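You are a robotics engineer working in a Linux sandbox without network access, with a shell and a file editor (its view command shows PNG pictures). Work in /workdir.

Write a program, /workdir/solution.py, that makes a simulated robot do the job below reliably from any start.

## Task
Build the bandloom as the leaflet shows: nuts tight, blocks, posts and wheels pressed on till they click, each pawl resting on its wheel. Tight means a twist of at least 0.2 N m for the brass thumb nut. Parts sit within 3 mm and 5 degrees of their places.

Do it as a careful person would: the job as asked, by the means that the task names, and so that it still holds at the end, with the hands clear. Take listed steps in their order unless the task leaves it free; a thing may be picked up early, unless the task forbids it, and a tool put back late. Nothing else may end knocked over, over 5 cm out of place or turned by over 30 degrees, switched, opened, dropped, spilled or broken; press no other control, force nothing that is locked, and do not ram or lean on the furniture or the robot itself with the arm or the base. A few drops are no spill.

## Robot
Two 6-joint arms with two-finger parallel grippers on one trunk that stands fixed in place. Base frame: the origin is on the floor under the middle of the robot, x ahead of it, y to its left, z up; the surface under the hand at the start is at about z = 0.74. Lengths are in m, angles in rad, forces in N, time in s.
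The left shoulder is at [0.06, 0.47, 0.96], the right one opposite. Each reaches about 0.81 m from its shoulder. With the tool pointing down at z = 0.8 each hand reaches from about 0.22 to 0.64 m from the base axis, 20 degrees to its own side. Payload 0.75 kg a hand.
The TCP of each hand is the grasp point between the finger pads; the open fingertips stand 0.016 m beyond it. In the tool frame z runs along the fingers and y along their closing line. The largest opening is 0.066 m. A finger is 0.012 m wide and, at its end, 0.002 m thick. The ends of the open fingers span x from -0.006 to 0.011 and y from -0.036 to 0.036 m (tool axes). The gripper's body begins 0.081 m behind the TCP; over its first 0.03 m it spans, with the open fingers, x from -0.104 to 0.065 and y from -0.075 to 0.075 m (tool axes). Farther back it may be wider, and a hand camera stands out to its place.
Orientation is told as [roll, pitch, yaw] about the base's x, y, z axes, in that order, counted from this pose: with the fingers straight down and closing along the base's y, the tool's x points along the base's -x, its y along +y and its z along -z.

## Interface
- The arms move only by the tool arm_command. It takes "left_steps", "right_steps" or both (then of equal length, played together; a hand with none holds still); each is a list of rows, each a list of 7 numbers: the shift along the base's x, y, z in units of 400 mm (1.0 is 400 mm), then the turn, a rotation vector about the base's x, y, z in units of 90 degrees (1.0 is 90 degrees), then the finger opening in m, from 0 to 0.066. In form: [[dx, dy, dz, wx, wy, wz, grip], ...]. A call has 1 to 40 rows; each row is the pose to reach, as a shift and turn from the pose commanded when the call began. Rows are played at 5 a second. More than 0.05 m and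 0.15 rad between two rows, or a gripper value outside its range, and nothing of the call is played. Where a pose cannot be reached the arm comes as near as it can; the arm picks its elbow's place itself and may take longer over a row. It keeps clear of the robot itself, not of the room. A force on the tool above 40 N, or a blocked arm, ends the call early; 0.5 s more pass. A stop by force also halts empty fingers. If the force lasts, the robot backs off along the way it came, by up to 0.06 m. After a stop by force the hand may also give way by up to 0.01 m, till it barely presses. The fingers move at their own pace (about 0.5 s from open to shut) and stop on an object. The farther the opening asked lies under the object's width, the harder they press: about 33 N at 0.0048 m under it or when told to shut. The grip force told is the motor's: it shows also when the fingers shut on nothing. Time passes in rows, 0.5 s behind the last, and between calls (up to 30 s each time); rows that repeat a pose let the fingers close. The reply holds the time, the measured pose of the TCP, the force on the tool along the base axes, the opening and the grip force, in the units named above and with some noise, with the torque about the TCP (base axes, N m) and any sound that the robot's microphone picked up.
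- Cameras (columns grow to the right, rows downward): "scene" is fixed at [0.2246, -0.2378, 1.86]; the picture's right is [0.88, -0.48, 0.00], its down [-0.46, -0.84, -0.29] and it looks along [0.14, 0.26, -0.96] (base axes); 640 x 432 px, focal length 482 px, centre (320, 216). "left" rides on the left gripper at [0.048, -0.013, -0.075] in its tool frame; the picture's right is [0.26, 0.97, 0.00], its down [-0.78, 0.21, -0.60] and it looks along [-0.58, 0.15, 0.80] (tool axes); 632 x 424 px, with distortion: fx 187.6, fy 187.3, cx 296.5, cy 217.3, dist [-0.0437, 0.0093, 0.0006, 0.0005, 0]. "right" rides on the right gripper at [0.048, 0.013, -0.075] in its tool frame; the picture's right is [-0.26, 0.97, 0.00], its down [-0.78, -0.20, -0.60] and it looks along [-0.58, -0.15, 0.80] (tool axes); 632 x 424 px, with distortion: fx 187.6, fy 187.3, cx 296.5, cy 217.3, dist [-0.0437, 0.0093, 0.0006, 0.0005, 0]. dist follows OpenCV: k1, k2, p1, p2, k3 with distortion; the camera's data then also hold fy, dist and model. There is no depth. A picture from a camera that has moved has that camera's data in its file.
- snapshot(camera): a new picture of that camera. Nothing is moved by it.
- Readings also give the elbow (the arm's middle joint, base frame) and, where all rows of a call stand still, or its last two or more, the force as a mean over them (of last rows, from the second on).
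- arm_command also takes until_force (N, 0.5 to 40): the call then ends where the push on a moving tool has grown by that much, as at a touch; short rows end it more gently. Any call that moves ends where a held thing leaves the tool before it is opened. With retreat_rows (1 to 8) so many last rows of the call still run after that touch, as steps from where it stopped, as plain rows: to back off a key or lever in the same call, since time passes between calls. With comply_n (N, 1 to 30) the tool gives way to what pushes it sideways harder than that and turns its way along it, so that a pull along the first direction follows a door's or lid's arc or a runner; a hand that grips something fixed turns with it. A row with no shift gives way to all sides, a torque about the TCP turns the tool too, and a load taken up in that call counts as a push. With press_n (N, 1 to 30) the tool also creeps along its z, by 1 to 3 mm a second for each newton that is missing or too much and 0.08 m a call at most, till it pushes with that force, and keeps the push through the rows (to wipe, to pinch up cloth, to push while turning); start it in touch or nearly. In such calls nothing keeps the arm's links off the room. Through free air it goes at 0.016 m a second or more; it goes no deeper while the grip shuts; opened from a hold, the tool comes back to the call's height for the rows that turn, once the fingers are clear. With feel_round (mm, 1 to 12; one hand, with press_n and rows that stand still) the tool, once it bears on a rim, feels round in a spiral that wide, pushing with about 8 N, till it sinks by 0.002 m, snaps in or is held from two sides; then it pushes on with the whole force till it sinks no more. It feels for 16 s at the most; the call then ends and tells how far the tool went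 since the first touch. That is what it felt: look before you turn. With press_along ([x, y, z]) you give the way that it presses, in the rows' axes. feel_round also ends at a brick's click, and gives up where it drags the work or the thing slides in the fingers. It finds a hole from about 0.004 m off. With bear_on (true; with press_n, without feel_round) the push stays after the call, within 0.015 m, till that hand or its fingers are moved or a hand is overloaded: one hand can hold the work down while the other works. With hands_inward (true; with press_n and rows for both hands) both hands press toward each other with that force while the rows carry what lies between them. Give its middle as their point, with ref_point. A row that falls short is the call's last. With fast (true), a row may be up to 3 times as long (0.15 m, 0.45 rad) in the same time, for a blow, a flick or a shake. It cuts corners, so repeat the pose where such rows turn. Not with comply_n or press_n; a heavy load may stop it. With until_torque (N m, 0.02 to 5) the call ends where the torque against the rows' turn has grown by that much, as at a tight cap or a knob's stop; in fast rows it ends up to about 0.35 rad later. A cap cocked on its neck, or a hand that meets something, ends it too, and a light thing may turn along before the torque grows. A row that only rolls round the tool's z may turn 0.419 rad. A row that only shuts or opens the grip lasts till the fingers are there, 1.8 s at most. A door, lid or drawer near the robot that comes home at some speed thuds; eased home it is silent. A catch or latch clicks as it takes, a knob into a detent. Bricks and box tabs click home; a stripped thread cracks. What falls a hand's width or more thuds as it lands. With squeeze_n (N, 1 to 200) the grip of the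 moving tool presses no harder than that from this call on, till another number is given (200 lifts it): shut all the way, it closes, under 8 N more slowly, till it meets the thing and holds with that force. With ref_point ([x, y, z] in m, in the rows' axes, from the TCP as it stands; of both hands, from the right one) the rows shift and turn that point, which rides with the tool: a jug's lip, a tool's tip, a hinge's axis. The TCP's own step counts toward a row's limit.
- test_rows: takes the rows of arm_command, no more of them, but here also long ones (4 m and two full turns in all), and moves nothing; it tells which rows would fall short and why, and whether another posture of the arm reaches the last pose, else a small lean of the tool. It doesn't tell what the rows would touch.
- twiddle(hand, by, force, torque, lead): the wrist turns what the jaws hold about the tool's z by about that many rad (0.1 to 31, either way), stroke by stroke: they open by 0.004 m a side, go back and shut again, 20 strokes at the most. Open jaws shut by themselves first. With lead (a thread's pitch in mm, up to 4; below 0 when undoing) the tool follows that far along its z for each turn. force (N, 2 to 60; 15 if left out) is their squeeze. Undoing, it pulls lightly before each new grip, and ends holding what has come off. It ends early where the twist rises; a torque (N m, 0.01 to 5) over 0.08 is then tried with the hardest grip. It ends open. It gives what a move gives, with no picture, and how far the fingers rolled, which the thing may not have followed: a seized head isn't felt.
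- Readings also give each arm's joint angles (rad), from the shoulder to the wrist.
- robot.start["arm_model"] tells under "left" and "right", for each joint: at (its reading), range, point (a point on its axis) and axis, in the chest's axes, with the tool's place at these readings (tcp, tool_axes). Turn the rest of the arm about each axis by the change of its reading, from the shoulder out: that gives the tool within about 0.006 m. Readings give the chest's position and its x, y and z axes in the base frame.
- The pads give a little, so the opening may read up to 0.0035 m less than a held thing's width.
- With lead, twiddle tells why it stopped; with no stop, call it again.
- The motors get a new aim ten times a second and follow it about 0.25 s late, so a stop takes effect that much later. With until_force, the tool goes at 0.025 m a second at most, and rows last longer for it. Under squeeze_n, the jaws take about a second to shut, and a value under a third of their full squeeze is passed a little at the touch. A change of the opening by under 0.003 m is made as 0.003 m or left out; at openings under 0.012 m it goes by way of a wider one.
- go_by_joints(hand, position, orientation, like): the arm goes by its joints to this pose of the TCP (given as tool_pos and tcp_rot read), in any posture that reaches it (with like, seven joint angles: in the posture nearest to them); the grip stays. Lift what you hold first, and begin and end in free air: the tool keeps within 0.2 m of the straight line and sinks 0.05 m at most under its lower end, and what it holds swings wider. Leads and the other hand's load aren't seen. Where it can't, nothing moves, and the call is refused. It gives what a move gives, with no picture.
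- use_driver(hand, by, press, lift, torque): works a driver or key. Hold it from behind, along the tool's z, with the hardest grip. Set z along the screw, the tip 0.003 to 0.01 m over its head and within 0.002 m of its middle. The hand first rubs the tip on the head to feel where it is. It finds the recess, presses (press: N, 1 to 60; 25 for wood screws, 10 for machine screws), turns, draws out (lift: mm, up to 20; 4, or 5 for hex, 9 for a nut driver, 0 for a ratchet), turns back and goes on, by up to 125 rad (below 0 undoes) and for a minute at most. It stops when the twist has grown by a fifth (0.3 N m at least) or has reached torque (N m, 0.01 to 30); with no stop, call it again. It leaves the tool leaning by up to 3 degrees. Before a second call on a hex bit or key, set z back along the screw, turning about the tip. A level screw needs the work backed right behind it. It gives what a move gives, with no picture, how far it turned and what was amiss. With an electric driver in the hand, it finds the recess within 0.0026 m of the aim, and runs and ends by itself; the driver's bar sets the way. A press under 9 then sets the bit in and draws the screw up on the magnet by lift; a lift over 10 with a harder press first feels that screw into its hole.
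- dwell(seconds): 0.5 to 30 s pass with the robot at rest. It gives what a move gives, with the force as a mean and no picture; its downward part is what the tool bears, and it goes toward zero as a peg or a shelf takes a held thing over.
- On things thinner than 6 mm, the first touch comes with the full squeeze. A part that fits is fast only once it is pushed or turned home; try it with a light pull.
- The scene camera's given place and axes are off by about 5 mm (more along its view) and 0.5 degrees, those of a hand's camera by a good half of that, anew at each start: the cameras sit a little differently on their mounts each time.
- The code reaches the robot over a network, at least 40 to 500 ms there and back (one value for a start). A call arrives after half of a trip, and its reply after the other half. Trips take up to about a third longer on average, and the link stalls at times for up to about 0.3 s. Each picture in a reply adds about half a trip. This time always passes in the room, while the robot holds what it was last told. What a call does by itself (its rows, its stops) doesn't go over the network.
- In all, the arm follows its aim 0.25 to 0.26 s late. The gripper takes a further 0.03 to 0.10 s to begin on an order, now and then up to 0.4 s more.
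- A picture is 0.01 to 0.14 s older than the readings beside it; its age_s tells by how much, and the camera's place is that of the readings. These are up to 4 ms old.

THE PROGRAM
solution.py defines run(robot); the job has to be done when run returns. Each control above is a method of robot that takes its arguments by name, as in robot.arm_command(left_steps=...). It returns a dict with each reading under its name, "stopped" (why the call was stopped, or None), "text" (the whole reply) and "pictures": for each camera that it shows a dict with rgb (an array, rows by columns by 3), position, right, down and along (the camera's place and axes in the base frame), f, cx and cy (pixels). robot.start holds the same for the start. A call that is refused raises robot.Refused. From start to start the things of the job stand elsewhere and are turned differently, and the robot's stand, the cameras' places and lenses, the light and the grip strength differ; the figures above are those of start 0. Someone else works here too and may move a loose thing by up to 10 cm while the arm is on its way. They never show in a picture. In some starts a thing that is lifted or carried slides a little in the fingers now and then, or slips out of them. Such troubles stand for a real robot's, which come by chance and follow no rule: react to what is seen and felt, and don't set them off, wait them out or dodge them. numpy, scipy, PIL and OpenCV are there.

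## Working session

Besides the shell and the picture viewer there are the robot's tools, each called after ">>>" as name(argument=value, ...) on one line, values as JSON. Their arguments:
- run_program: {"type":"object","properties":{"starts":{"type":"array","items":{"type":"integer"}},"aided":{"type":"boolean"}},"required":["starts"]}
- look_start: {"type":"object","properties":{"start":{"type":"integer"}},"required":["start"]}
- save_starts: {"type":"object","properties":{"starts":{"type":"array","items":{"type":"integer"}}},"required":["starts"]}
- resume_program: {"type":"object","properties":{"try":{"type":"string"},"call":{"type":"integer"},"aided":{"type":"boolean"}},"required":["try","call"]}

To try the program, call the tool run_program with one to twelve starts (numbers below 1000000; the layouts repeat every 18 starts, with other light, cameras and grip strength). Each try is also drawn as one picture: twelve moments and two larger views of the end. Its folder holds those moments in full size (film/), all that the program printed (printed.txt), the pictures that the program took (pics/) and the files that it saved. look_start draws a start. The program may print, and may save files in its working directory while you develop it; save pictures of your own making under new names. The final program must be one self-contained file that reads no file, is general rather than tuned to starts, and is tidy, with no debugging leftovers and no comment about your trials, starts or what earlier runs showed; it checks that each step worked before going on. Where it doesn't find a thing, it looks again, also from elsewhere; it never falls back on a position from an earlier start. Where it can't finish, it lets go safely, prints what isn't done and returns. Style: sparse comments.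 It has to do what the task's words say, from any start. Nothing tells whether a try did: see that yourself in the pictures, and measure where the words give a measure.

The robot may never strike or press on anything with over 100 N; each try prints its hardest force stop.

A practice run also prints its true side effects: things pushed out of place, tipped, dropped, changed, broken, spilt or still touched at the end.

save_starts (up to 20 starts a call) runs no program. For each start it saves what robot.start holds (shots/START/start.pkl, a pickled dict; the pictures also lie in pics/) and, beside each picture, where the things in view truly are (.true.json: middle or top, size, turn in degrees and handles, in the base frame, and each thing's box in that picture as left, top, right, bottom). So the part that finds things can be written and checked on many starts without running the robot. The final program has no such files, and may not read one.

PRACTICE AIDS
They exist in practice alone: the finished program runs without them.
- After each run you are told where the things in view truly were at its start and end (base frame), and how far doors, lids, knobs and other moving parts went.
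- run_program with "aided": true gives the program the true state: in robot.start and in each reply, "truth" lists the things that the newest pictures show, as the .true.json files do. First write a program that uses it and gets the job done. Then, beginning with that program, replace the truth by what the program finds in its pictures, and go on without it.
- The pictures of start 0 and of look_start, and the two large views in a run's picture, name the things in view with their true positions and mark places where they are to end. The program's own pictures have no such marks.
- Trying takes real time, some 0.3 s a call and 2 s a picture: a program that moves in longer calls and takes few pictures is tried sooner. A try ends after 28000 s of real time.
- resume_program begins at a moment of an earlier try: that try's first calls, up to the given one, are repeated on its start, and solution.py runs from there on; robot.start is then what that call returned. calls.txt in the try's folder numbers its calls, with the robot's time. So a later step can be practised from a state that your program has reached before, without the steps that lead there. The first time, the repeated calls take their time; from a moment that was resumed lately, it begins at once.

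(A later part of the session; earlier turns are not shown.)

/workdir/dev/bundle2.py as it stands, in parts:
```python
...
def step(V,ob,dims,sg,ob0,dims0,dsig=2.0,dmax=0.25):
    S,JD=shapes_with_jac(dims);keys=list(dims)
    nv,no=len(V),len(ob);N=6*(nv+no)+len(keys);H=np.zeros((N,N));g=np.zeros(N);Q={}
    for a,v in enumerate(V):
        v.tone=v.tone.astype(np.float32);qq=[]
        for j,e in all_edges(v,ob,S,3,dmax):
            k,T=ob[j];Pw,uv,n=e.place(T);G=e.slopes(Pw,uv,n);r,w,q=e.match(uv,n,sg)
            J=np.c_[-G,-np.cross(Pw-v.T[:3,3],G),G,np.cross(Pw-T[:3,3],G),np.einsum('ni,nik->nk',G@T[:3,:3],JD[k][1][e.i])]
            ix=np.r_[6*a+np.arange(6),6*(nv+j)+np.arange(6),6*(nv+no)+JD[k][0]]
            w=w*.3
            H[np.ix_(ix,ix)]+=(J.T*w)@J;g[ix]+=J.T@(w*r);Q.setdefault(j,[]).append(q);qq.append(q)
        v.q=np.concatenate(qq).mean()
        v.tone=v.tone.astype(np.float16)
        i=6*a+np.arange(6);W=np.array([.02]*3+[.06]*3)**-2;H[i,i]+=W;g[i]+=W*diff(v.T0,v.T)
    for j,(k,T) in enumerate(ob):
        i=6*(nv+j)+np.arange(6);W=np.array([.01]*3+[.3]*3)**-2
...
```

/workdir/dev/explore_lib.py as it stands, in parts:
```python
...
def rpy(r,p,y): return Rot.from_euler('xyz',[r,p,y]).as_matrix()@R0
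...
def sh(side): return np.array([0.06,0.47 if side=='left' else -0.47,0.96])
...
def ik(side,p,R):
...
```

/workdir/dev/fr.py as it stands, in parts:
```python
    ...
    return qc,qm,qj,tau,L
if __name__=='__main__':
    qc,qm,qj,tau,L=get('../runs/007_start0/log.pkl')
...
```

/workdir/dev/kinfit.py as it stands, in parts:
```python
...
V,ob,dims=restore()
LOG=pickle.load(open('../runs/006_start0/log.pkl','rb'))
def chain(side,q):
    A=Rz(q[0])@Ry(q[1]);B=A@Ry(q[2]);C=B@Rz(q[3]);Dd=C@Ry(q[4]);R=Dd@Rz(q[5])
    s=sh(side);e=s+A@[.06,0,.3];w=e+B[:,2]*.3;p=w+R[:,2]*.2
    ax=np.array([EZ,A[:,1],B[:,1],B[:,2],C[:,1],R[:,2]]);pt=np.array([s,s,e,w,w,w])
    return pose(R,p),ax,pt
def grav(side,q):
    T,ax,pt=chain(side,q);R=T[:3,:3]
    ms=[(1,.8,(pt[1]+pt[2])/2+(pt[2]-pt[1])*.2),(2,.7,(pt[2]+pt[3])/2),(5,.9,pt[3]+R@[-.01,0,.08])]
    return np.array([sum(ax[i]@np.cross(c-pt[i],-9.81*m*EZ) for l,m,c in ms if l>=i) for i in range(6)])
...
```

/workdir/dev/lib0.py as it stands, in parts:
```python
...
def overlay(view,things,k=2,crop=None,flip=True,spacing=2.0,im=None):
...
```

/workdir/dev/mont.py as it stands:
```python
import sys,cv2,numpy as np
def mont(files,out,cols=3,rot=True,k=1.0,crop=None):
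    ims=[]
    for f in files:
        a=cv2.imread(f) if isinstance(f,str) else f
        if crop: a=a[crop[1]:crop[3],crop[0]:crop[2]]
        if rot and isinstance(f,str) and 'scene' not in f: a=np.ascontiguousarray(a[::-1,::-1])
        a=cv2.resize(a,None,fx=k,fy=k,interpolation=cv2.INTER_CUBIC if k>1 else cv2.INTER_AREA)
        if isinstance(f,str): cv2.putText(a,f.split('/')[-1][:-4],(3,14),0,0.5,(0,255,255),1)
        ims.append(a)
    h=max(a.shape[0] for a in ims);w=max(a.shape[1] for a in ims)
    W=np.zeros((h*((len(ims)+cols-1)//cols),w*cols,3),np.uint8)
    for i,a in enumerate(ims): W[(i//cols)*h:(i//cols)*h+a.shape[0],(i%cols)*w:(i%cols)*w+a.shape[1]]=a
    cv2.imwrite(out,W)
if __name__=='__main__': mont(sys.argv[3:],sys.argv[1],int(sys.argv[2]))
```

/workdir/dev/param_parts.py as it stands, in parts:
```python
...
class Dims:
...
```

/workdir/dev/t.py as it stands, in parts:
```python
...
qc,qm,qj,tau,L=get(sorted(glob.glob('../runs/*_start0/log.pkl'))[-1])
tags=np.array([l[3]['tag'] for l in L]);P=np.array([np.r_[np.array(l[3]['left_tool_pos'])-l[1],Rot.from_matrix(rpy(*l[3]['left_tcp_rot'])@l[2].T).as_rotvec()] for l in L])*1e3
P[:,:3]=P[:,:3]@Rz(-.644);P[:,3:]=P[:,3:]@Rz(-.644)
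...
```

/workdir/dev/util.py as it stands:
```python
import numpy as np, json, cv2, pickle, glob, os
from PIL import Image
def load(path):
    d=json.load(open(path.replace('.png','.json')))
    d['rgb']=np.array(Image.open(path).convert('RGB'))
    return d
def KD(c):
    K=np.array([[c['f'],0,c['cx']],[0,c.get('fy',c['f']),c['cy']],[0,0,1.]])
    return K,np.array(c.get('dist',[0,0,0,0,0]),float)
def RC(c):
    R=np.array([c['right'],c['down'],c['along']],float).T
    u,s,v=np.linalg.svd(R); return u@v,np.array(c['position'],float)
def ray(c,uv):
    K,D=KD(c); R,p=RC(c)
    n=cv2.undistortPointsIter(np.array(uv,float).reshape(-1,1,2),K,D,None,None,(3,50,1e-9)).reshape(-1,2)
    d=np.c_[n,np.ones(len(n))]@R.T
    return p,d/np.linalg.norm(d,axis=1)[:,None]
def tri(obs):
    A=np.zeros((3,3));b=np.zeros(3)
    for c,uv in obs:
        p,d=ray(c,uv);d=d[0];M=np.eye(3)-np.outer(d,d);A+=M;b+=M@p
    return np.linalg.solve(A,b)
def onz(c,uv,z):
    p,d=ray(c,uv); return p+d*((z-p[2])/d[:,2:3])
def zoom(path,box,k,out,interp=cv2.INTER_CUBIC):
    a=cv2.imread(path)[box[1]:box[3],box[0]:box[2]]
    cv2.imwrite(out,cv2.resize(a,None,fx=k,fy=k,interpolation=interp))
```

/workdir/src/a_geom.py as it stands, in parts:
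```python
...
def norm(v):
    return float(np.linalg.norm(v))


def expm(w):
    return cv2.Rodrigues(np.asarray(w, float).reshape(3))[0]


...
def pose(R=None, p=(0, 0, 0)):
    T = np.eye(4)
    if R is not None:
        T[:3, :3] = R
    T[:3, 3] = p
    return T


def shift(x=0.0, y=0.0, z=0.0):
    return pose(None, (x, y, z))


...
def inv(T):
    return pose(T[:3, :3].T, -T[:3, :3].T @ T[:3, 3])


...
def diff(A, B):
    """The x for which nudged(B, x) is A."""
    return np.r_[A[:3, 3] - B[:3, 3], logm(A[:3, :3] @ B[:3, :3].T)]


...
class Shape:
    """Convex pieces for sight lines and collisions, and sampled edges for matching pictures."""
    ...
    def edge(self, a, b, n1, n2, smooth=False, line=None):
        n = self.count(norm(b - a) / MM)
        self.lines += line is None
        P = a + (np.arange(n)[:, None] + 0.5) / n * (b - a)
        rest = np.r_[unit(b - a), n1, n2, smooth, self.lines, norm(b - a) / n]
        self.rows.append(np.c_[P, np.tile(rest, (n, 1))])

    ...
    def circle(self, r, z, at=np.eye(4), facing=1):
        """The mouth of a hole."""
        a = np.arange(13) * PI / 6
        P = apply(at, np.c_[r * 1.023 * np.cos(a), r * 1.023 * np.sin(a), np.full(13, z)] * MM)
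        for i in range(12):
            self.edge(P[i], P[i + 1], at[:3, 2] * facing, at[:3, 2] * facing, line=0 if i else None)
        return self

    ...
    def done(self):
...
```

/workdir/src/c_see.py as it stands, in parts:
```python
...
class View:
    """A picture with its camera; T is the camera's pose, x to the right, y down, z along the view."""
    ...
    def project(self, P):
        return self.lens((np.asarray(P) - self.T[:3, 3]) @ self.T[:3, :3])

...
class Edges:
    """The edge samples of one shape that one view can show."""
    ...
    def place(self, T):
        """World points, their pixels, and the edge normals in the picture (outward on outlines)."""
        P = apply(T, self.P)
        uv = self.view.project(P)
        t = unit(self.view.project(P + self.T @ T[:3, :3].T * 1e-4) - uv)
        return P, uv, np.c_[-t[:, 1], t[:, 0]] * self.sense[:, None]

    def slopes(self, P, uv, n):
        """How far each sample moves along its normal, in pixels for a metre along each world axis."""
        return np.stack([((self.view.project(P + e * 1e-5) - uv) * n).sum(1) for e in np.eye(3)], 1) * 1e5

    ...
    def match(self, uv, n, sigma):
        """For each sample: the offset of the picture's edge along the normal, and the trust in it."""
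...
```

```bash
cd /workdir/dev && ls ../runs/011_start0/pics/*.png | wc -l; python3 - <<'E'
from mont import *;import glob
f=sorted(glob.glob('../runs/011_start0/pics/*right.png'))[1:]
mont(f[:9],'../pics/m.png',3,rot=False);mont(f[9:],'../pics/m2.png',3,rot=False)
E
```

```text
28
```

View /workdir/pics/m.png

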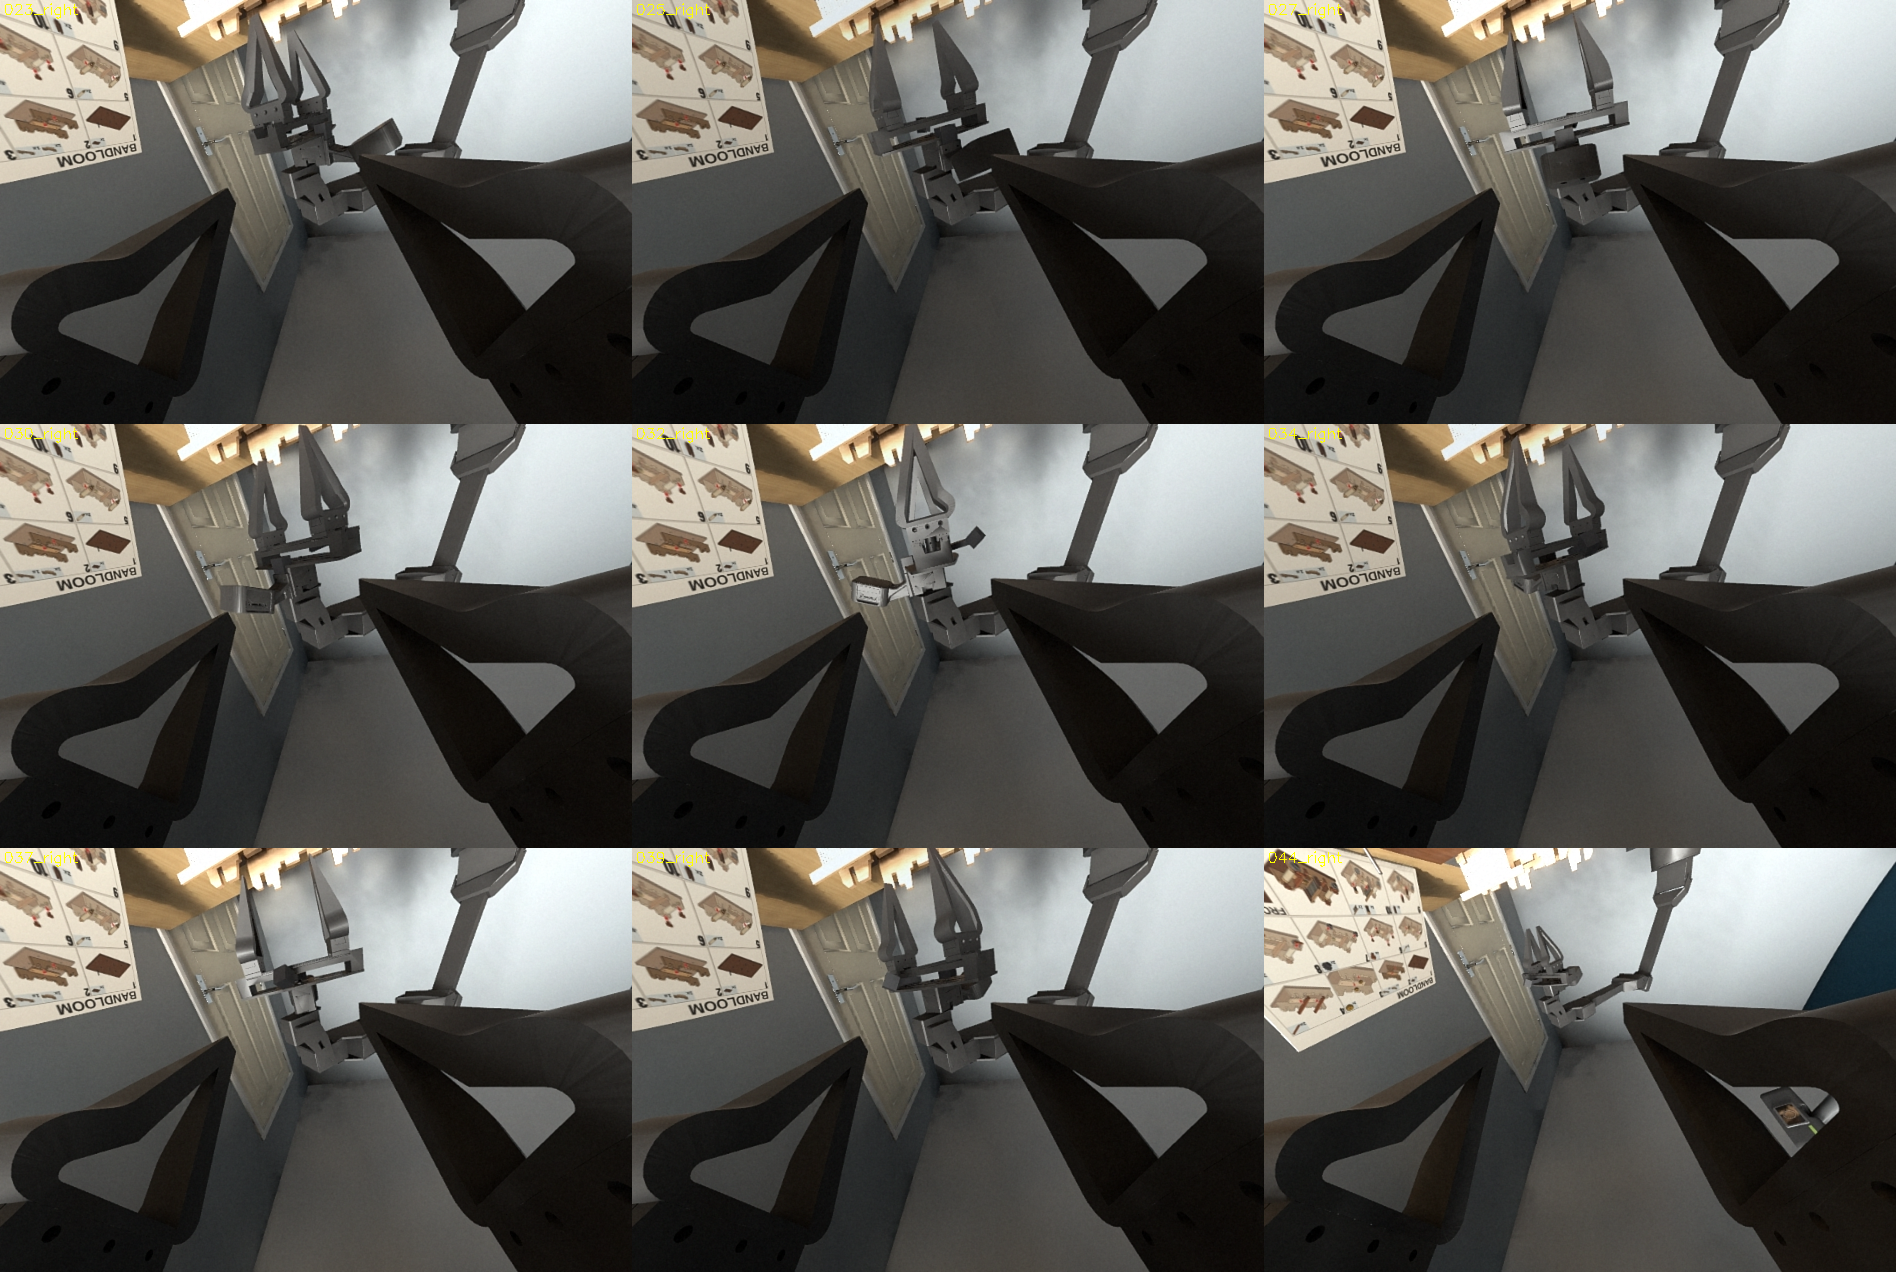

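```bash
cd /workdir/dev && cat > cal0.py <<'E'
# start-0 calibration from the offline bundle
exec(open('kinfit.py').read().split("data={}")[0])
out={}
for side in('left','right'):
    rows=[v for v in V if v.side==side and v.q>=.58];sg=1 if side=='left' else -1
    C=pose(np.array([[.256*sg,-.7756,-.5769],[.9667,.2052*sg,.1531*sg],[0,-.5969,.8023]]),(.0483,-.0127*sg,-.0746));u,_,vv=np.linalg.svd(C[:3,:3]);C[:3,:3]=u@vv
    qs=[ik(side,*(lambda T:(T[:3,3],T[:3,:3]))(v.T0@inv(C))) for v in rows];rows=[r for r,q in zip(rows,qs) if q is not None];qs=[q for q in qs if q is not None]
    G=[grav(side,q) for q in qs]
    def pred(x,i):
        T=chain(side,qs[i]+x[:6]+x[18:24]*G[i])[0];s=sh(side)
        return shift(*(s+x[12:15]))@pose(expm(x[15:18]))@shift(*-s)@T@C@pose(expm(x[9:12]),x[6:9])
    sig=np.r_[[.03]*6,[.003]*3,[.006]*3,[.005]*3,[.01]*3,[.01]*6]
    x=least_squares(lambda x:np.r_[np.concatenate([diff(r.T,pred(x,i))/([.0005]*3+[.003]*3) for i,r in enumerate(rows)]),x/sig],np.zeros(24),loss='soft_l1',x_scale=sig,max_nfev=15).x
    print(side,(x*1e3).round(1).reshape(-1,6));out[side]=x,C
pickle.dump(out,open('cal0.pkl','wb'))
E
python3 cal0.py; cat > hv.py <<'E'
from lib0 import *
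from explore_lib import *
src=open('kinfit.py').read();exec(src[src.index('def chain'):src.index('data={}')])
CAL=pickle.load(open('cal0.pkl','rb'))
def true(side,T,q=None):
    x,C=CAL[side];qq=ik(side,T[:3,3],T[:3,:3])
    if qq is None: qq=q
    T=chain(side,qq+x[:6]+x[18:24]*grav(side,qq))[0];s=sh(side);T=shift(*(s+x[12:15]))@pose(expm(x[15:18]))@shift(*-s)@T
    return T,T@C@pose(expm(x[9:12]),x[6:9])
def handviews(run):
    LOG=pickle.load(open(run+'/log.pkl','rb'));H=[l[3] for l in LOG if l[3].get('tag')=='hand'][::1]
    H=[h for i,h in enumerate(H) if i==0 or h['clock']!=H[i-1]['clock']]
    fs=sorted(glob.glob(run+'/pics/*right.png'))[1:];out=[]
    for f,o in zip(fs,H):
        v=View(load(f));TL=true('left',pose(rpy(*o['left_tcp_rot']),o['left_tool_pos']))[0]
        v.T=inv(TL)@true('right',v.T@inv(CAL['right'][1]),np.array(o['right_joint angles'])[[0,1,3,4,5,6]])[1];v.gap=o['left_finger_gap'];v.name=f[-13:-10];out.append(v)
    return out
def slab(v,ax,c,u0,u1,z0,z1,s=2500):
    us=u0+(np.arange(int((u1-u0)*s))+.5)/s;zs=z0+(np.arange(int((z1-z0)*s))+.5)/s;U,Z=np.meshgrid(us,zs)
    P=np.stack([U,U*0+c,Z] if ax==0 else [U*0+c,U,Z],-1);im=cv2.remap(np.ascontiguousarray(v.rgb[...,::-1]),v.project(P).astype(np.float32),None,cv2.INTER_CUBIC)
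    im=(255*(im/255.)**.6).astype(np.uint8)
    for a in np.arange(np.ceil(u0*100),u1*100):
        for b in np.arange(np.ceil(z0*100),z1*100): cv2.circle(im,(int((a/100-u0)*s),int((b/100-z0)*s)),1,(0,255,0) if a and b else (0,0,255),-1)
        if a%2==0: cv2.putText(im,'%d'%(a*10),(int((a/100-u0)*s)-8,10),0,.35,(0,255,255))
    for b in np.arange(np.ceil(z0*50),z1*50): cv2.putText(im,'%d'%(b*20),(0,int((b/50-z0)*s)+4),0,.35,(0,255,255))
    cv2.putText(im,'%s %s=%d'%(v.name,'yx'[ax],c*1000),(40,30),0,.5,(255,0,255));return im
if __name__=='__main__':
    V=handviews('../runs/011_start0')
    for v in V: print(v.name,v.T[:3,3],v.gap)
    mont([slab(V[4],0,0,-.14,.1,-.24,.03),slab(V[6],1,0,-.12,.12,-.24,.03),slab(V[2],1,-.08,-.12,.12,-.24,.03)],'../pics/m.png',3)
E
python3 hv.py
```

```text
left [[ 14.7  11.7   3.5 -49.9  -7.6   7.8]
 [  0.1   0.1   1.2   5.7  -2.8  -1.6]
 [ -0.1   1.2   0.4  -1.3 -10.3   1.5]
 [  0.   -0.1  -0.2  -0.9  -0.5   0.4]]
right [[ 1.4 -0.8  0.3 -4.7 43.5 -2.9]
 [ 1.4  1.1  7.3 -0.  -2.  -2. ]
 [ 9.4  0.7  1.7 -0.7  6.4  0.2]
 [ 0.  -0.3  0.7  1.  -0.6  0.3]]
023 [-0.1201  0.2244 -0.0734] 0.0661
025 [-0.2231  0.1206 -0.0724] 0.0661
027 [-0.2538 -0.0015 -0.0733] 0.0661
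030 [-0.1752 -0.1831 -0.0738] 0.0661
032 [-0.0041 -0.253  -0.074 ] 0.0661
034 [ 0.179  -0.1787 -0.0739] 0.0661
037 [ 0.2527  0.0045 -0.0737] 0.0661
039 [ 0.1826  0.1747 -0.0747] 0.0661
044 [0.3249 0.3577 0.0241] 0.03
046 [0.4815 0.0424 0.0229] 0.03
048 [ 0.3676 -0.315   0.0211] 0.03
051 [ 0.0316 -0.4833  0.0207] 0.03
053 [-0.307  -0.3764  0.0195] 0.03
055 [-0.484  -0.0387  0.0196] 0.03
058 [-0.3659  0.3183  0.0208] 0.03
060 [-0.0271  0.4845  0.0201] 0.03
067 [-0.0368 -0.0509  0.1929] 0.0661
071 [-0.1319 -0.0433  0.1499] 0.0661
```

View /workdir/pics/m.png

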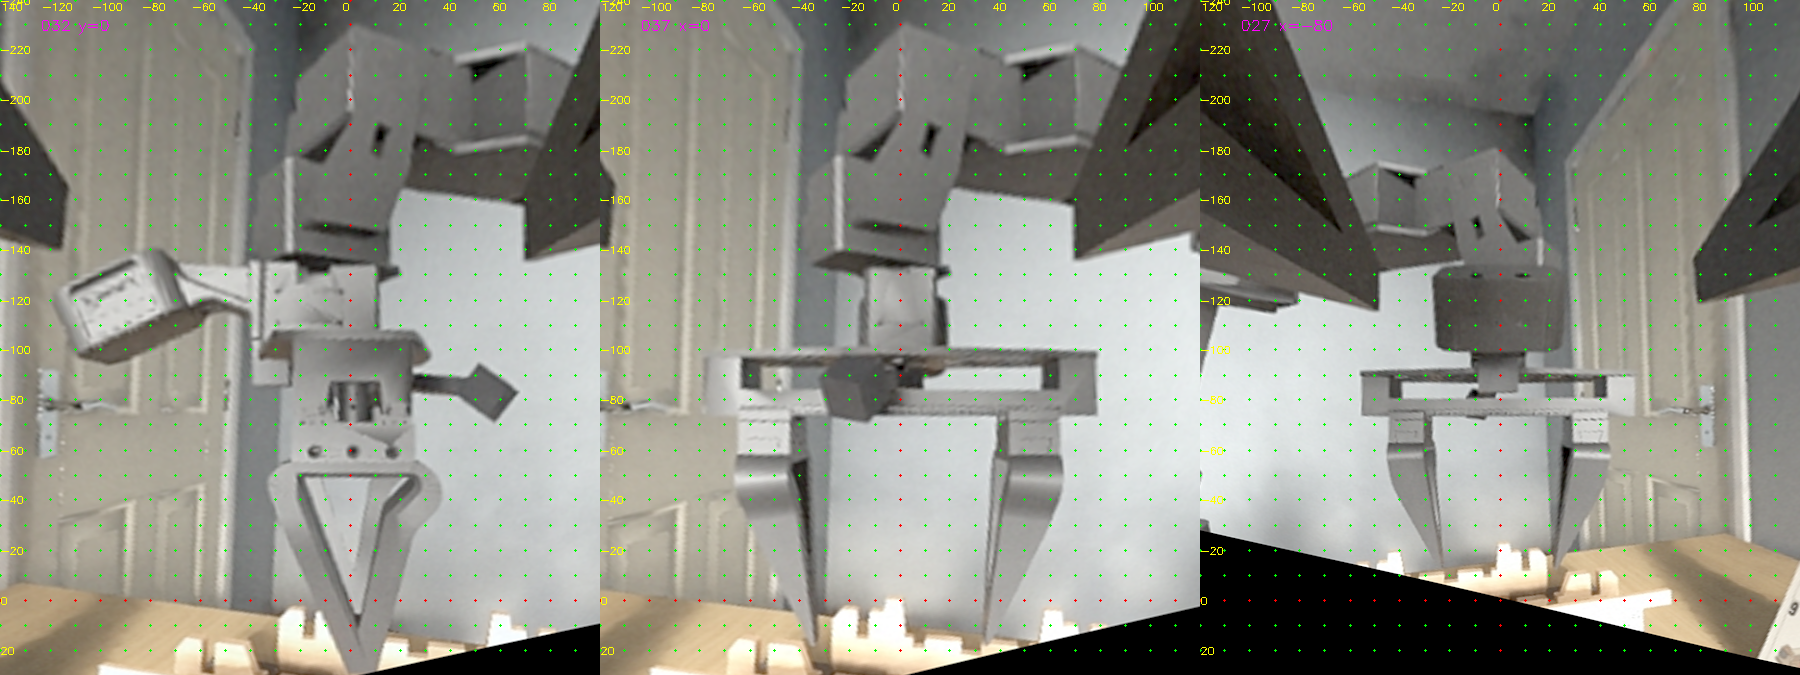

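```bash
cd /workdir/dev && python3 - <<'E'
from mont import *;import glob
f=sorted(glob.glob('../runs/011_start0/pics/*left.png'))[1:]
g=lambda a:(255*(a/255.)**.6).astype(np.uint8)
A=[g(cv2.imread(x)) for x in f]
mont([A[0],A[2],A[4]]+[cv2.resize(a[120:261,190:401],None,fx=3,fy=3,interpolation=cv2.INTER_CUBIC) for a in (A[0],A[2],A[4])],'../pics/m.png',3,rot=False)
import pickle
print([l[3]['left_finger_gap'] for l in pickle.load(open('../runs/011_start0/log.pkl','rb')) if l[3].get('tag')=='gap'])
E
```

```text
[0.0661, 0.0448, 0.0281, 0.0122, 0.0, 0.0661]
```

View /workdir/pics/m.png

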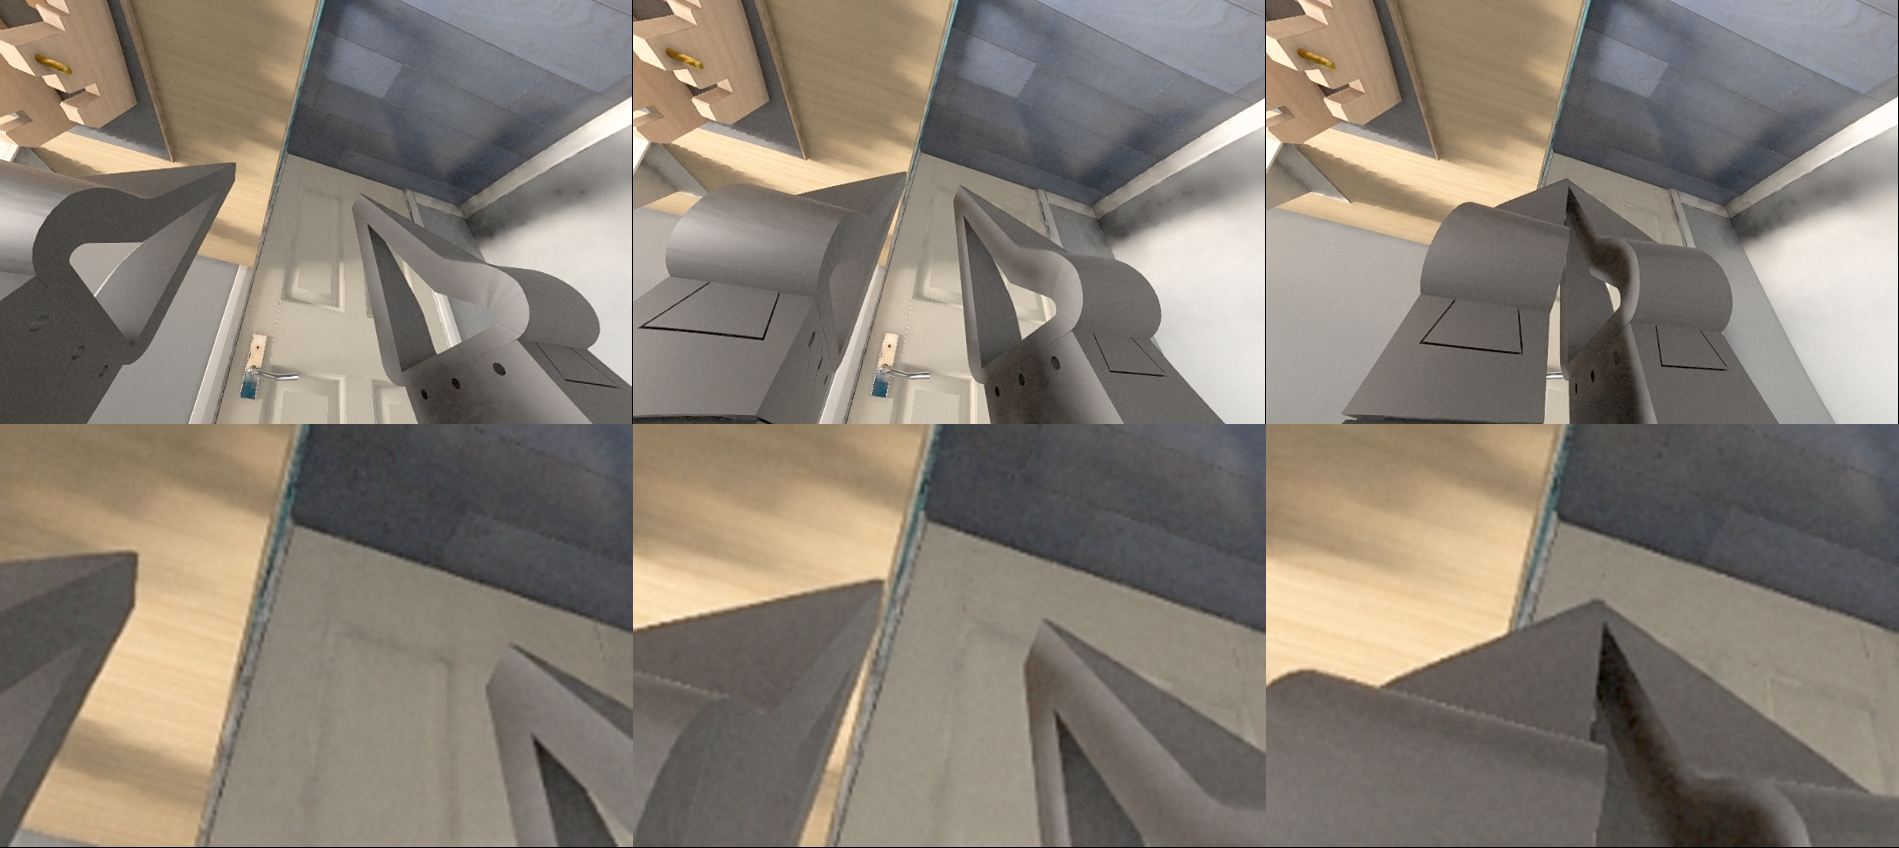

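```bash
cd /workdir/dev && cat > fing.py <<'E'
from hv import *
from scipy.optimize import least_squares
fs=sorted(glob.glob('../runs/011_start0/pics/*left.png'))[1:];gaps=[66.1,44.8,28.1,12.2,0]
C=CAL['left'][1]
V=[View(load(f)) for f in fs]
for v in V: v.T=C.copy()
# hand-read corners: (picture index, finger sign, u, v)
pts={'A':[(0,-1,235.7,163),(2,-1,273.7,172),(0,1,360.3,193.7),(2,1,327.3,185.3),(4,1,301.3,178.7)],
     'B':[(0,-1,235,180),(0,1,352,207.7),(2,1,320.3,200)],
     'far corner':[(0,-1,133,362),(0,1,395,385),(2,1,975-633,376)],
     'window tip':[(0,1,368,224),(2,1,190+(1057-633)/3,120+286/3),(0,-1,223,191)],
     'block inner':[(0,-1,52,292),(0,1,501,339),(2,1,1064-633,330),(4,1,1629-1266,322)],
     'block outer':[(0,1,582,347),(2,1,1150-633,338),(4,1,1724-1266,330),(4,-1,1436-1266,291),(2,-1,680-633,280)]}
def res(x):
    r=[]
    for k,(n,L) in enumerate(pts.items()):
        p=x[1+3*k:4+3*k]
        for i,s,u,w in L: r+=list((V[i].project(np.array([[p[0],s*(p[1]+gaps[i]/2)+x[0],p[2]]])*MM)[0]-[u-.5,w-.5])*(1 if k<2 else .3))
    return np.array(r)
o=least_squares(res,np.r_[0,[0,0,-20]*len(pts)]);print(o.x[0],dict(zip(pts,o.x[1:].reshape(-1,3).round(1))),abs(o.fun).max())
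E
python3 fing.py
```

```text
0.13076499376989106 {'A': array([ 9. ,  0.1, 13.8]), 'B': array([-0.5, -0.3, 13.9]), 'far corner': array([-22.2,   7.3, -58.8]), 'window tip': array([ 5.3, -0.4, -7.8]), 'block inner': array([ 16.8,   8. , -59.7]), 'block outer': array([ 20.9,  24.4, -60.7])} 2.2924001830034286
```

```bash
cd /workdir/dev && cat > fing2.py <<'E'
from hv import *
def convex(s,points):
    P=np.array(points,float)*MM;h=ConvexHull(P)
    for i,(face,N) in enumerate(zip(h.simplices,h.equations[:,:3])):
        for k,j in enumerate(h.neighbors[i]):
            M=h.equations[j,:3]
            if j>i and N@M<0.9999:
                a,b=P[np.delete(face,k)];s.edge(a,b,N,M,smooth=N@M>0.8)
    s.hulls.append(P);return s
def finger(D,sg):
    blade=[(D.xa,0,16),(D.xb,0,16),(D.xa,D.t,16),(D.xb,D.t,16),(D.x1,D.i1,D.z1),(D.x1,D.o1,D.z1),(D.x2,D.i2,D.z2),(D.x2,D.o1,D.z2)]
    bulge=[(D.cx+D.r*np.cos(a),y,D.cz+D.r*np.sin(a)) for a in np.linspace(-1.3,1.2,8) for y in (D.i3-D.sl*np.sin(a),D.o3)]+[(D.x2-D.k,y,z) for y,z in((D.i3,D.z3),(D.o3,D.z3),(D.i2,D.z2),(D.o1,D.z2))]+[(D.x4,y,-58) for y in (D.i4,D.o3)]
    block=[(x,y,z) for x in (D.x5,D.x6) for y in (D.i4,D.o4) for z in (-58,-72)]
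    s=Shape(1.5)
    for P in (blade,bulge,block): convex(s,np.array(P)*[1,sg,1])
    return s.done()
FD=dict(xa=7.3,xb=-2.2,t=1.5,x1=21,i1=4,o1=22,z1=-38,x2=-20,i2=4,z2=-40,cx=18,cz=-49,r=9.5,i3=6,o3=24,sl=1,k=5,z3=-52,x4=-23,i4=8,o4=24,x5=-20,x6=17)
fs=sorted(glob.glob('../runs/011_start0/pics/*left.png'))[1:];gaps=[66.1,44.8,28.1,12.2,0]
V=[View(load(f)) for f in fs]
for v,g in zip(V,gaps): v.T=CAL['left'][1]@shift(0,0,.0027);v.gap=g*MM
def things(d,g): return [(finger(Dims(d),s),shift(0,s*g/2,0)) for s in(1,-1)]
from scipy.optimize import least_squares
d=dict(FD);keys=list(d)
for it,sg in enumerate((8,8,6,6,4,4,3,2,2,1.5)):
    obs=[]
    for v in V[:4]:
        th=things(d,v.gap)
        for j,(s,T) in enumerate(th):
            e=Edges(v,s,T,[th[1-j]],5);P,uv,n=e.place(T);r,w,q=e.match(uv,n,sg);k=e.outline
            obs.append((v,j,T,e.P[k],e.slopes(P,uv,n)[k],r[k],w[k]))
    base=things(d,0)
    def pts(dd,sgn):
        out=[];global convex;old=convex;convex=lambda s,P:out.append(np.array(P,float)*MM);od=Shape.done;Shape.done=lambda s:s
        finger(Dims(dd),sgn);convex=old;Shape.done=od;return np.concatenate(out)
    H=np.eye(len(keys))*.3;g=np.array([(FD[k]-d[k])*.05 for k in keys])
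    for v,j,T,P,G,r,w in obs:
        sgn=1-2*j;X=pts(d,sgn);JX=np.stack([pts({**d,k:d[k]+1},sgn)-X for k in keys],-1)
        I,Jj=np.triu_indices(len(X),1);A,B=X[I],X[Jj];t=np.clip(((P[:,None]-A)*(B-A)).sum(2)/(((B-A)**2).sum(1)+1e-12),0,1);dist=np.linalg.norm(A+t[...,None]*(B-A)-P[:,None],axis=2);b=dist.argmin(1);t=t[np.arange(len(P)),b][:,None,None]
        J=np.einsum('ni,nik->nk',G,JX[I[b]]*(1-t)+JX[Jj[b]]*t);H+=(J.T*w)@J*.1;g+=J.T@(w*r)*.1
    for k,x in zip(keys,np.linalg.solve(H,g)*1.3): d[k]+=x
print({k:round(float(x),1) for k,x in d.items()})
for v in V: v.rgb=(255*(v.rgb/255.)**.6).astype(np.uint8)
HV=handviews('../runs/011_start0')
for v in HV: v.rgb=(255*(v.rgb/255.)**.6).astype(np.uint8)
mont([overlay(v,things(d,v.gap),1,flip=False) for v in V[::2]]+[overlay(v,things(d,v.gap),3,crop=(210,0,420,140),flip=False) for v in HV[4:7]],'../pics/m.png',3)
E
python3 fing2.py
```

```text
{'xa': 7.2, 'xb': -2.6, 't': 1.8, 'x1': 19.1, 'i1': 4.0, 'o1': 23.5, 'z1': -37.9, 'x2': -17.7, 'i2': 3.9, 'z2': -33.5, 'cx': 17.4, 'cz': -49.5, 'r': 9.4, 'i3': 6.5, 'o3': 25.6, 'sl': 1.9, 'k': 1.5, 'z3': -53.4, 'x4': -27.0, 'i4': 7.7, 'o4': 22.4, 'x5': -19.6, 'x6': 18.4}
```

View /workdir/pics/m.png

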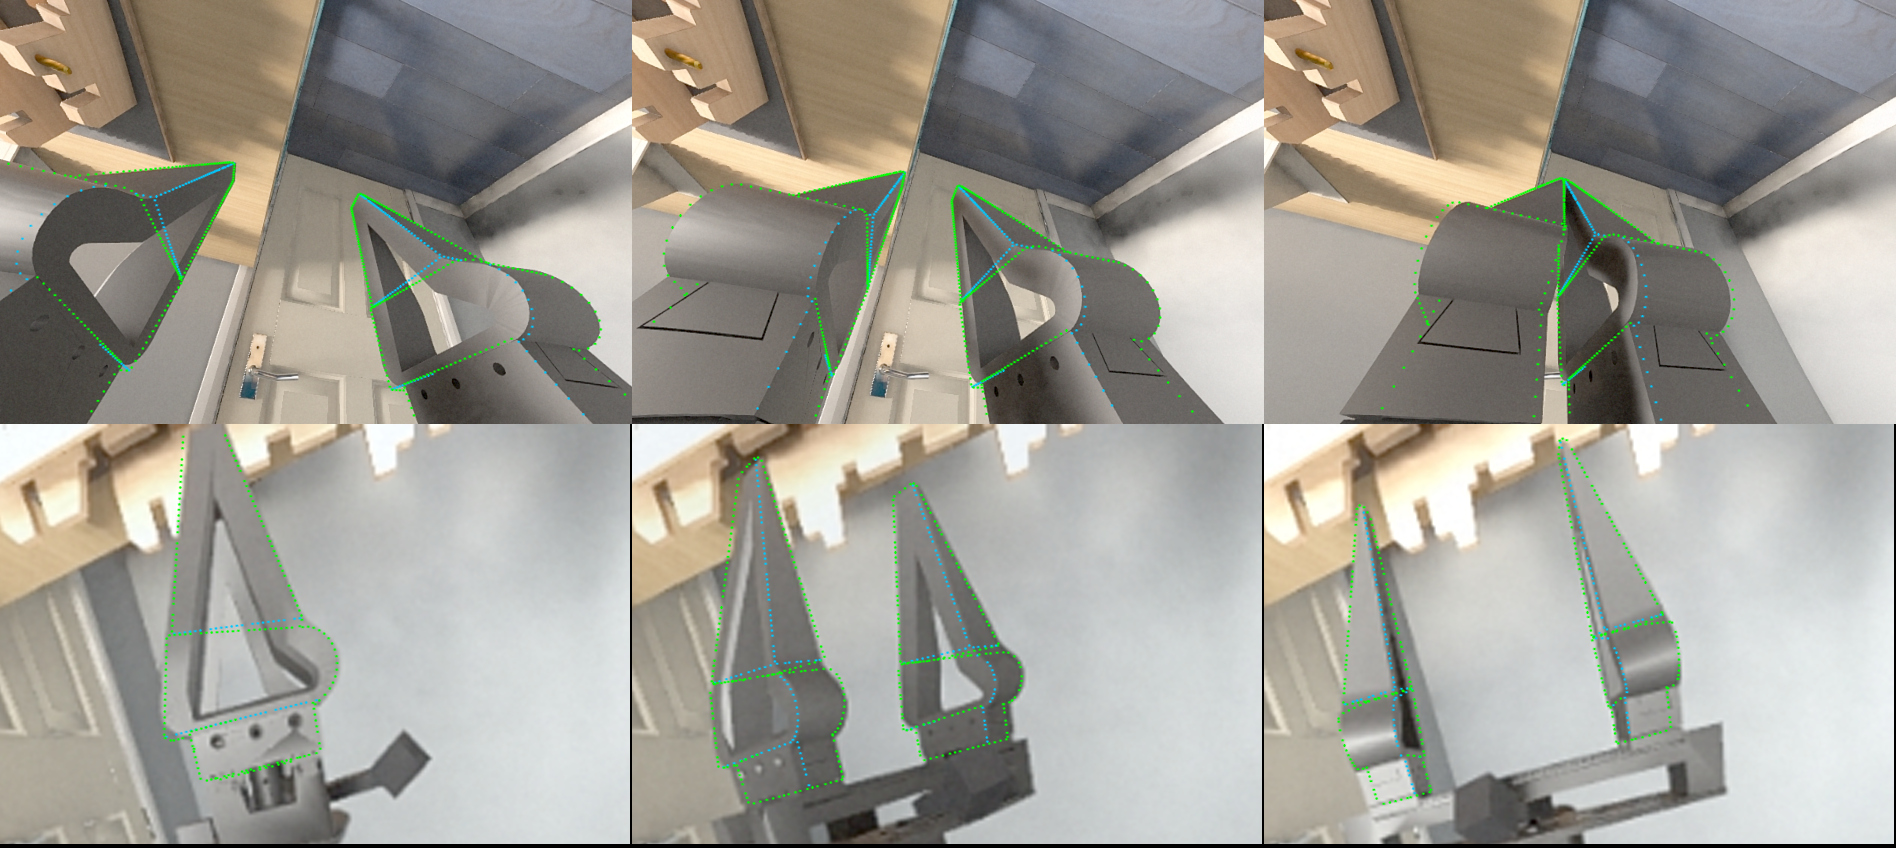

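```bash
cd /workdir/dev
python3 - <<'E'
from lib0 import *
from explore_lib import *
for n in range(18):
    s=pickle.load(open(f'../shots/{n}/start.pkl','rb'));o=[]
    for side in('left','right'):
        T=pose(rpy(*s[side+'_tcp_rot']),s[side+'_tool_pos']);v=View(s['pictures'][side]);C=inv(T)@v.T
        o+=[(C[:3,3]*1e3).round(1),C[:3,2].round(2),int(v.f[0])]
    m=s['arm_model']['left'];sc=s['pictures']['scene']
    print(n,*o,v.size,np.round(s['left_tool_pos'],2),np.round(s['right_tool_pos'],2),np.round(sc['position'],2),sc['f'],sc['rgb'].shape[:2])
print(s['arm_model']['left']);print(s['chest position'])
E
```

```text
0 [ 48.4 -12.1 -75. ] [-0.58  0.15  0.8 ] 187 [ 49.   11.7 -74.7] [-0.58 -0.15  0.8 ] 187 [632 424] [0.33 0.14 1.05] [ 0.32 -0.14  1.01] [ 0.22 -0.24  1.86] 481.6 (432, 640)
1 [ 48.9 -13.5 -74.7] [-0.58  0.15  0.8 ] 187 [ 46.7  12.4 -74.4] [-0.58 -0.15  0.8 ] 187 [632 424] [0.43 0.31 1.02] [ 0.28 -0.06  1.06] [0.25 0.02 1.89] 492.2 (432, 640)
2 [ 47.1 -11.8 -74.8] [-0.58  0.15  0.8 ] 187 [ 49.5  13.1 -74.7] [-0.58 -0.15  0.8 ] 187 [632 424] [0.35 0.23 1.04] [ 0.28 -0.06  1.07] [0.17 0.04 2.2 ] 593.5 (432, 640)
3 [ 47.6 -12.3 -74.9] [-0.58  0.15  0.8 ] 187 [ 48.8  13.3 -74.1] [-0.58 -0.15  0.8 ] 187 [632 424] [0.38 0.17 0.98] [ 0.37 -0.18  0.99] [0.21 0.28 1.98] 521.6 (432, 640)
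4 [ 47.4 -13.5 -74.9] [-0.58  0.15  0.8 ] 187 [ 48.1  14.  -74.8] [-0.58 -0.15  0.8 ] 187 [632 424] [0.37 0.2  1.  ] [ 0.33 -0.12  1.02] [-0.03 -0.1   2.18] 593.5 (432, 640)
5 [ 47.3 -12.3 -74.9] [-0.58  0.15  0.8 ] 187 [ 49.4  13.4 -75. ] [-0.58 -0.15  0.8 ] 187 [632 424] [0.28 0.07 1.06] [ 0.3  -0.19  1.09] [0.32 0.41 1.85] 430.8 (432, 640)
6 [ 47.3 -12.4 -74.7] [-0.57  0.15  0.8 ] 187 [ 49.   13.3 -74.6] [-0.57 -0.15  0.8 ] 187 [632 424] [0.4  0.25 1.  ] [ 0.39 -0.13  0.96] [0.18 0.31 1.91] 426.0 (432, 640)
7 [ 48.9 -13.4 -75. ] [-0.58  0.15  0.8 ] 187 [ 46.9  12.3 -74.7] [-0.58 -0.15  0.8 ] 187 [632 424] [0.28 0.09 1.08] [ 0.39 -0.14  0.96] [0.24 0.34 1.88] 434.8 (432, 640)
8 [ 47.4 -12.2 -74.8] [-0.58  0.15  0.8 ] 187 [ 49.7  12.9 -74.6] [-0.58 -0.15  0.8 ] 187 [632 424] [0.36 0.21 1.  ] [ 0.33 -0.12  1.  ] [0.2  0.57 1.92] 384.5 (432, 640)
9 [ 47.3 -13.1 -75.2] [-0.58  0.15  0.8 ] 187 [ 49.1  13.8 -74.8] [-0.58 -0.15  0.8 ] 187 [632 424] [0.32 0.16 1.05] [ 0.39 -0.14  0.96] [0.25 0.26 1.9 ] 465.2 (432, 640)
10 [ 47.4 -12.1 -74.7] [-0.58  0.15  0.8 ] 187 [ 49.4  13.7 -74.5] [-0.58 -0.15  0.8 ] 187 [632 424] [0.38 0.17 0.96] [ 0.27 -0.11  1.08] [0.18 0.39 1.87] 435.4 (432, 640)
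11 [ 47.4 -12.3 -74.7] [-0.58  0.15  0.8 ] 187 [ 48.9  13.5 -74.9] [-0.58 -0.15  0.8 ] 187 [632 424] [0.33 0.12 0.99] [ 0.31 -0.17  1.06] [0.19 0.13 1.85] 497.5 (432, 640)
12 [ 49.1 -12.8 -75. ] [-0.58  0.15  0.8 ] 187 [ 48.   11.9 -74.6] [-0.58 -0.15  0.8 ] 187 [632 424] [0.38 0.18 0.99] [ 0.32 -0.15  1.01] [0.16 0.41 1.94] 465.5 (432, 640)
13 [ 48.7 -11.7 -74.7] [-0.58  0.15  0.8 ] 187 [ 49.1  11.5 -74.7] [-0.58 -0.15  0.8 ] 187 [632 424] [0.27 0.09 1.07] [ 0.33 -0.11  0.99] [0.22 0.19 1.94] 512.7 (432, 640)
14 [ 47.5 -13.5 -74.8] [-0.58  0.15  0.8 ] 187 [ 47.8  13.7 -74.6] [-0.58 -0.15  0.8 ] 187 [632 424] [0.4  0.13 0.96] [ 0.4  -0.27  0.99] [0.24 0.33 1.83] 441.4 (432, 640)
15 [ 48.  -13.5 -74.7] [-0.58  0.15  0.8 ] 187 [ 47.3  13.7 -74.7] [-0.57 -0.15  0.8 ] 187 [632 424] [0.36 0.21 1.05] [ 0.27 -0.11  1.08] [0.24 0.16 1.92] 432.4 (432, 640)
16 [ 47.3 -12.1 -74.9] [-0.58  0.15  0.8 ] 187 [ 50.6  13.7 -74. ] [-0.58 -0.15  0.8 ] 187 [632 424] [0.27 0.11 1.07] [ 0.33 -0.13  1.05] [0.03 0.36 1.84] 509.8 (432, 640)
17 [ 47.4 -12.5 -74.7] [-0.58  0.15  0.8 ] 187 [ 49.5  13.7 -74.9] [-0.58 -0.15  0.8 ] 187 [632 424] [0.31 0.16 1.05] [ 0.32 -0.14  1.01] [0.24 0.2  1.95] 532.0 (432, 640)
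{'at': [0.87912, 0.14905, 0.0, 1.40377, 0.00122, 1.60937, 0.87581], 'range': [[-3.05433, 3.05433], [-1.81514, 1.22173], [0.0, 0.0], [0.03491, 3.10669], [-3.05433, 3.05433], [-1.8326, 2.19911], [-3.05433, 3.05433]], 'point': [[0.06, 0.47, -0.048], [0.06, 0.47, 0.0], [0.06, 0.47, 0.0], [0.126, 0.3903, 0.2878], [0.2535, 0.2363, 0.2915], [0.3173, 0.1593, 0.2933], [0.3158, 0.1609, 0.1885]], 'axis': [[0.0, 0.0, -1.0], [0.7702, 0.6378, 0.0], [0.0, 0.0, 0.0], [0.7702, 0.6378, 0.0], [-0.6377, 0.7701, -0.0181], [0.7702, 0.6377, -0.0012], [0.0139, -0.015, 0.9998]], 'slides': [False, False, False, False, False, False, False], 'tcp': [0.3146, 0.1623, 0.0936], 'tool_axes': [[-0.9999, 0.0026, 0.0132], [0.0028, 0.9999, 0.0149], [-0.0131, 0.0149, -0.9998]]}
[-0.0001, -0.0002, 0.9597]
```

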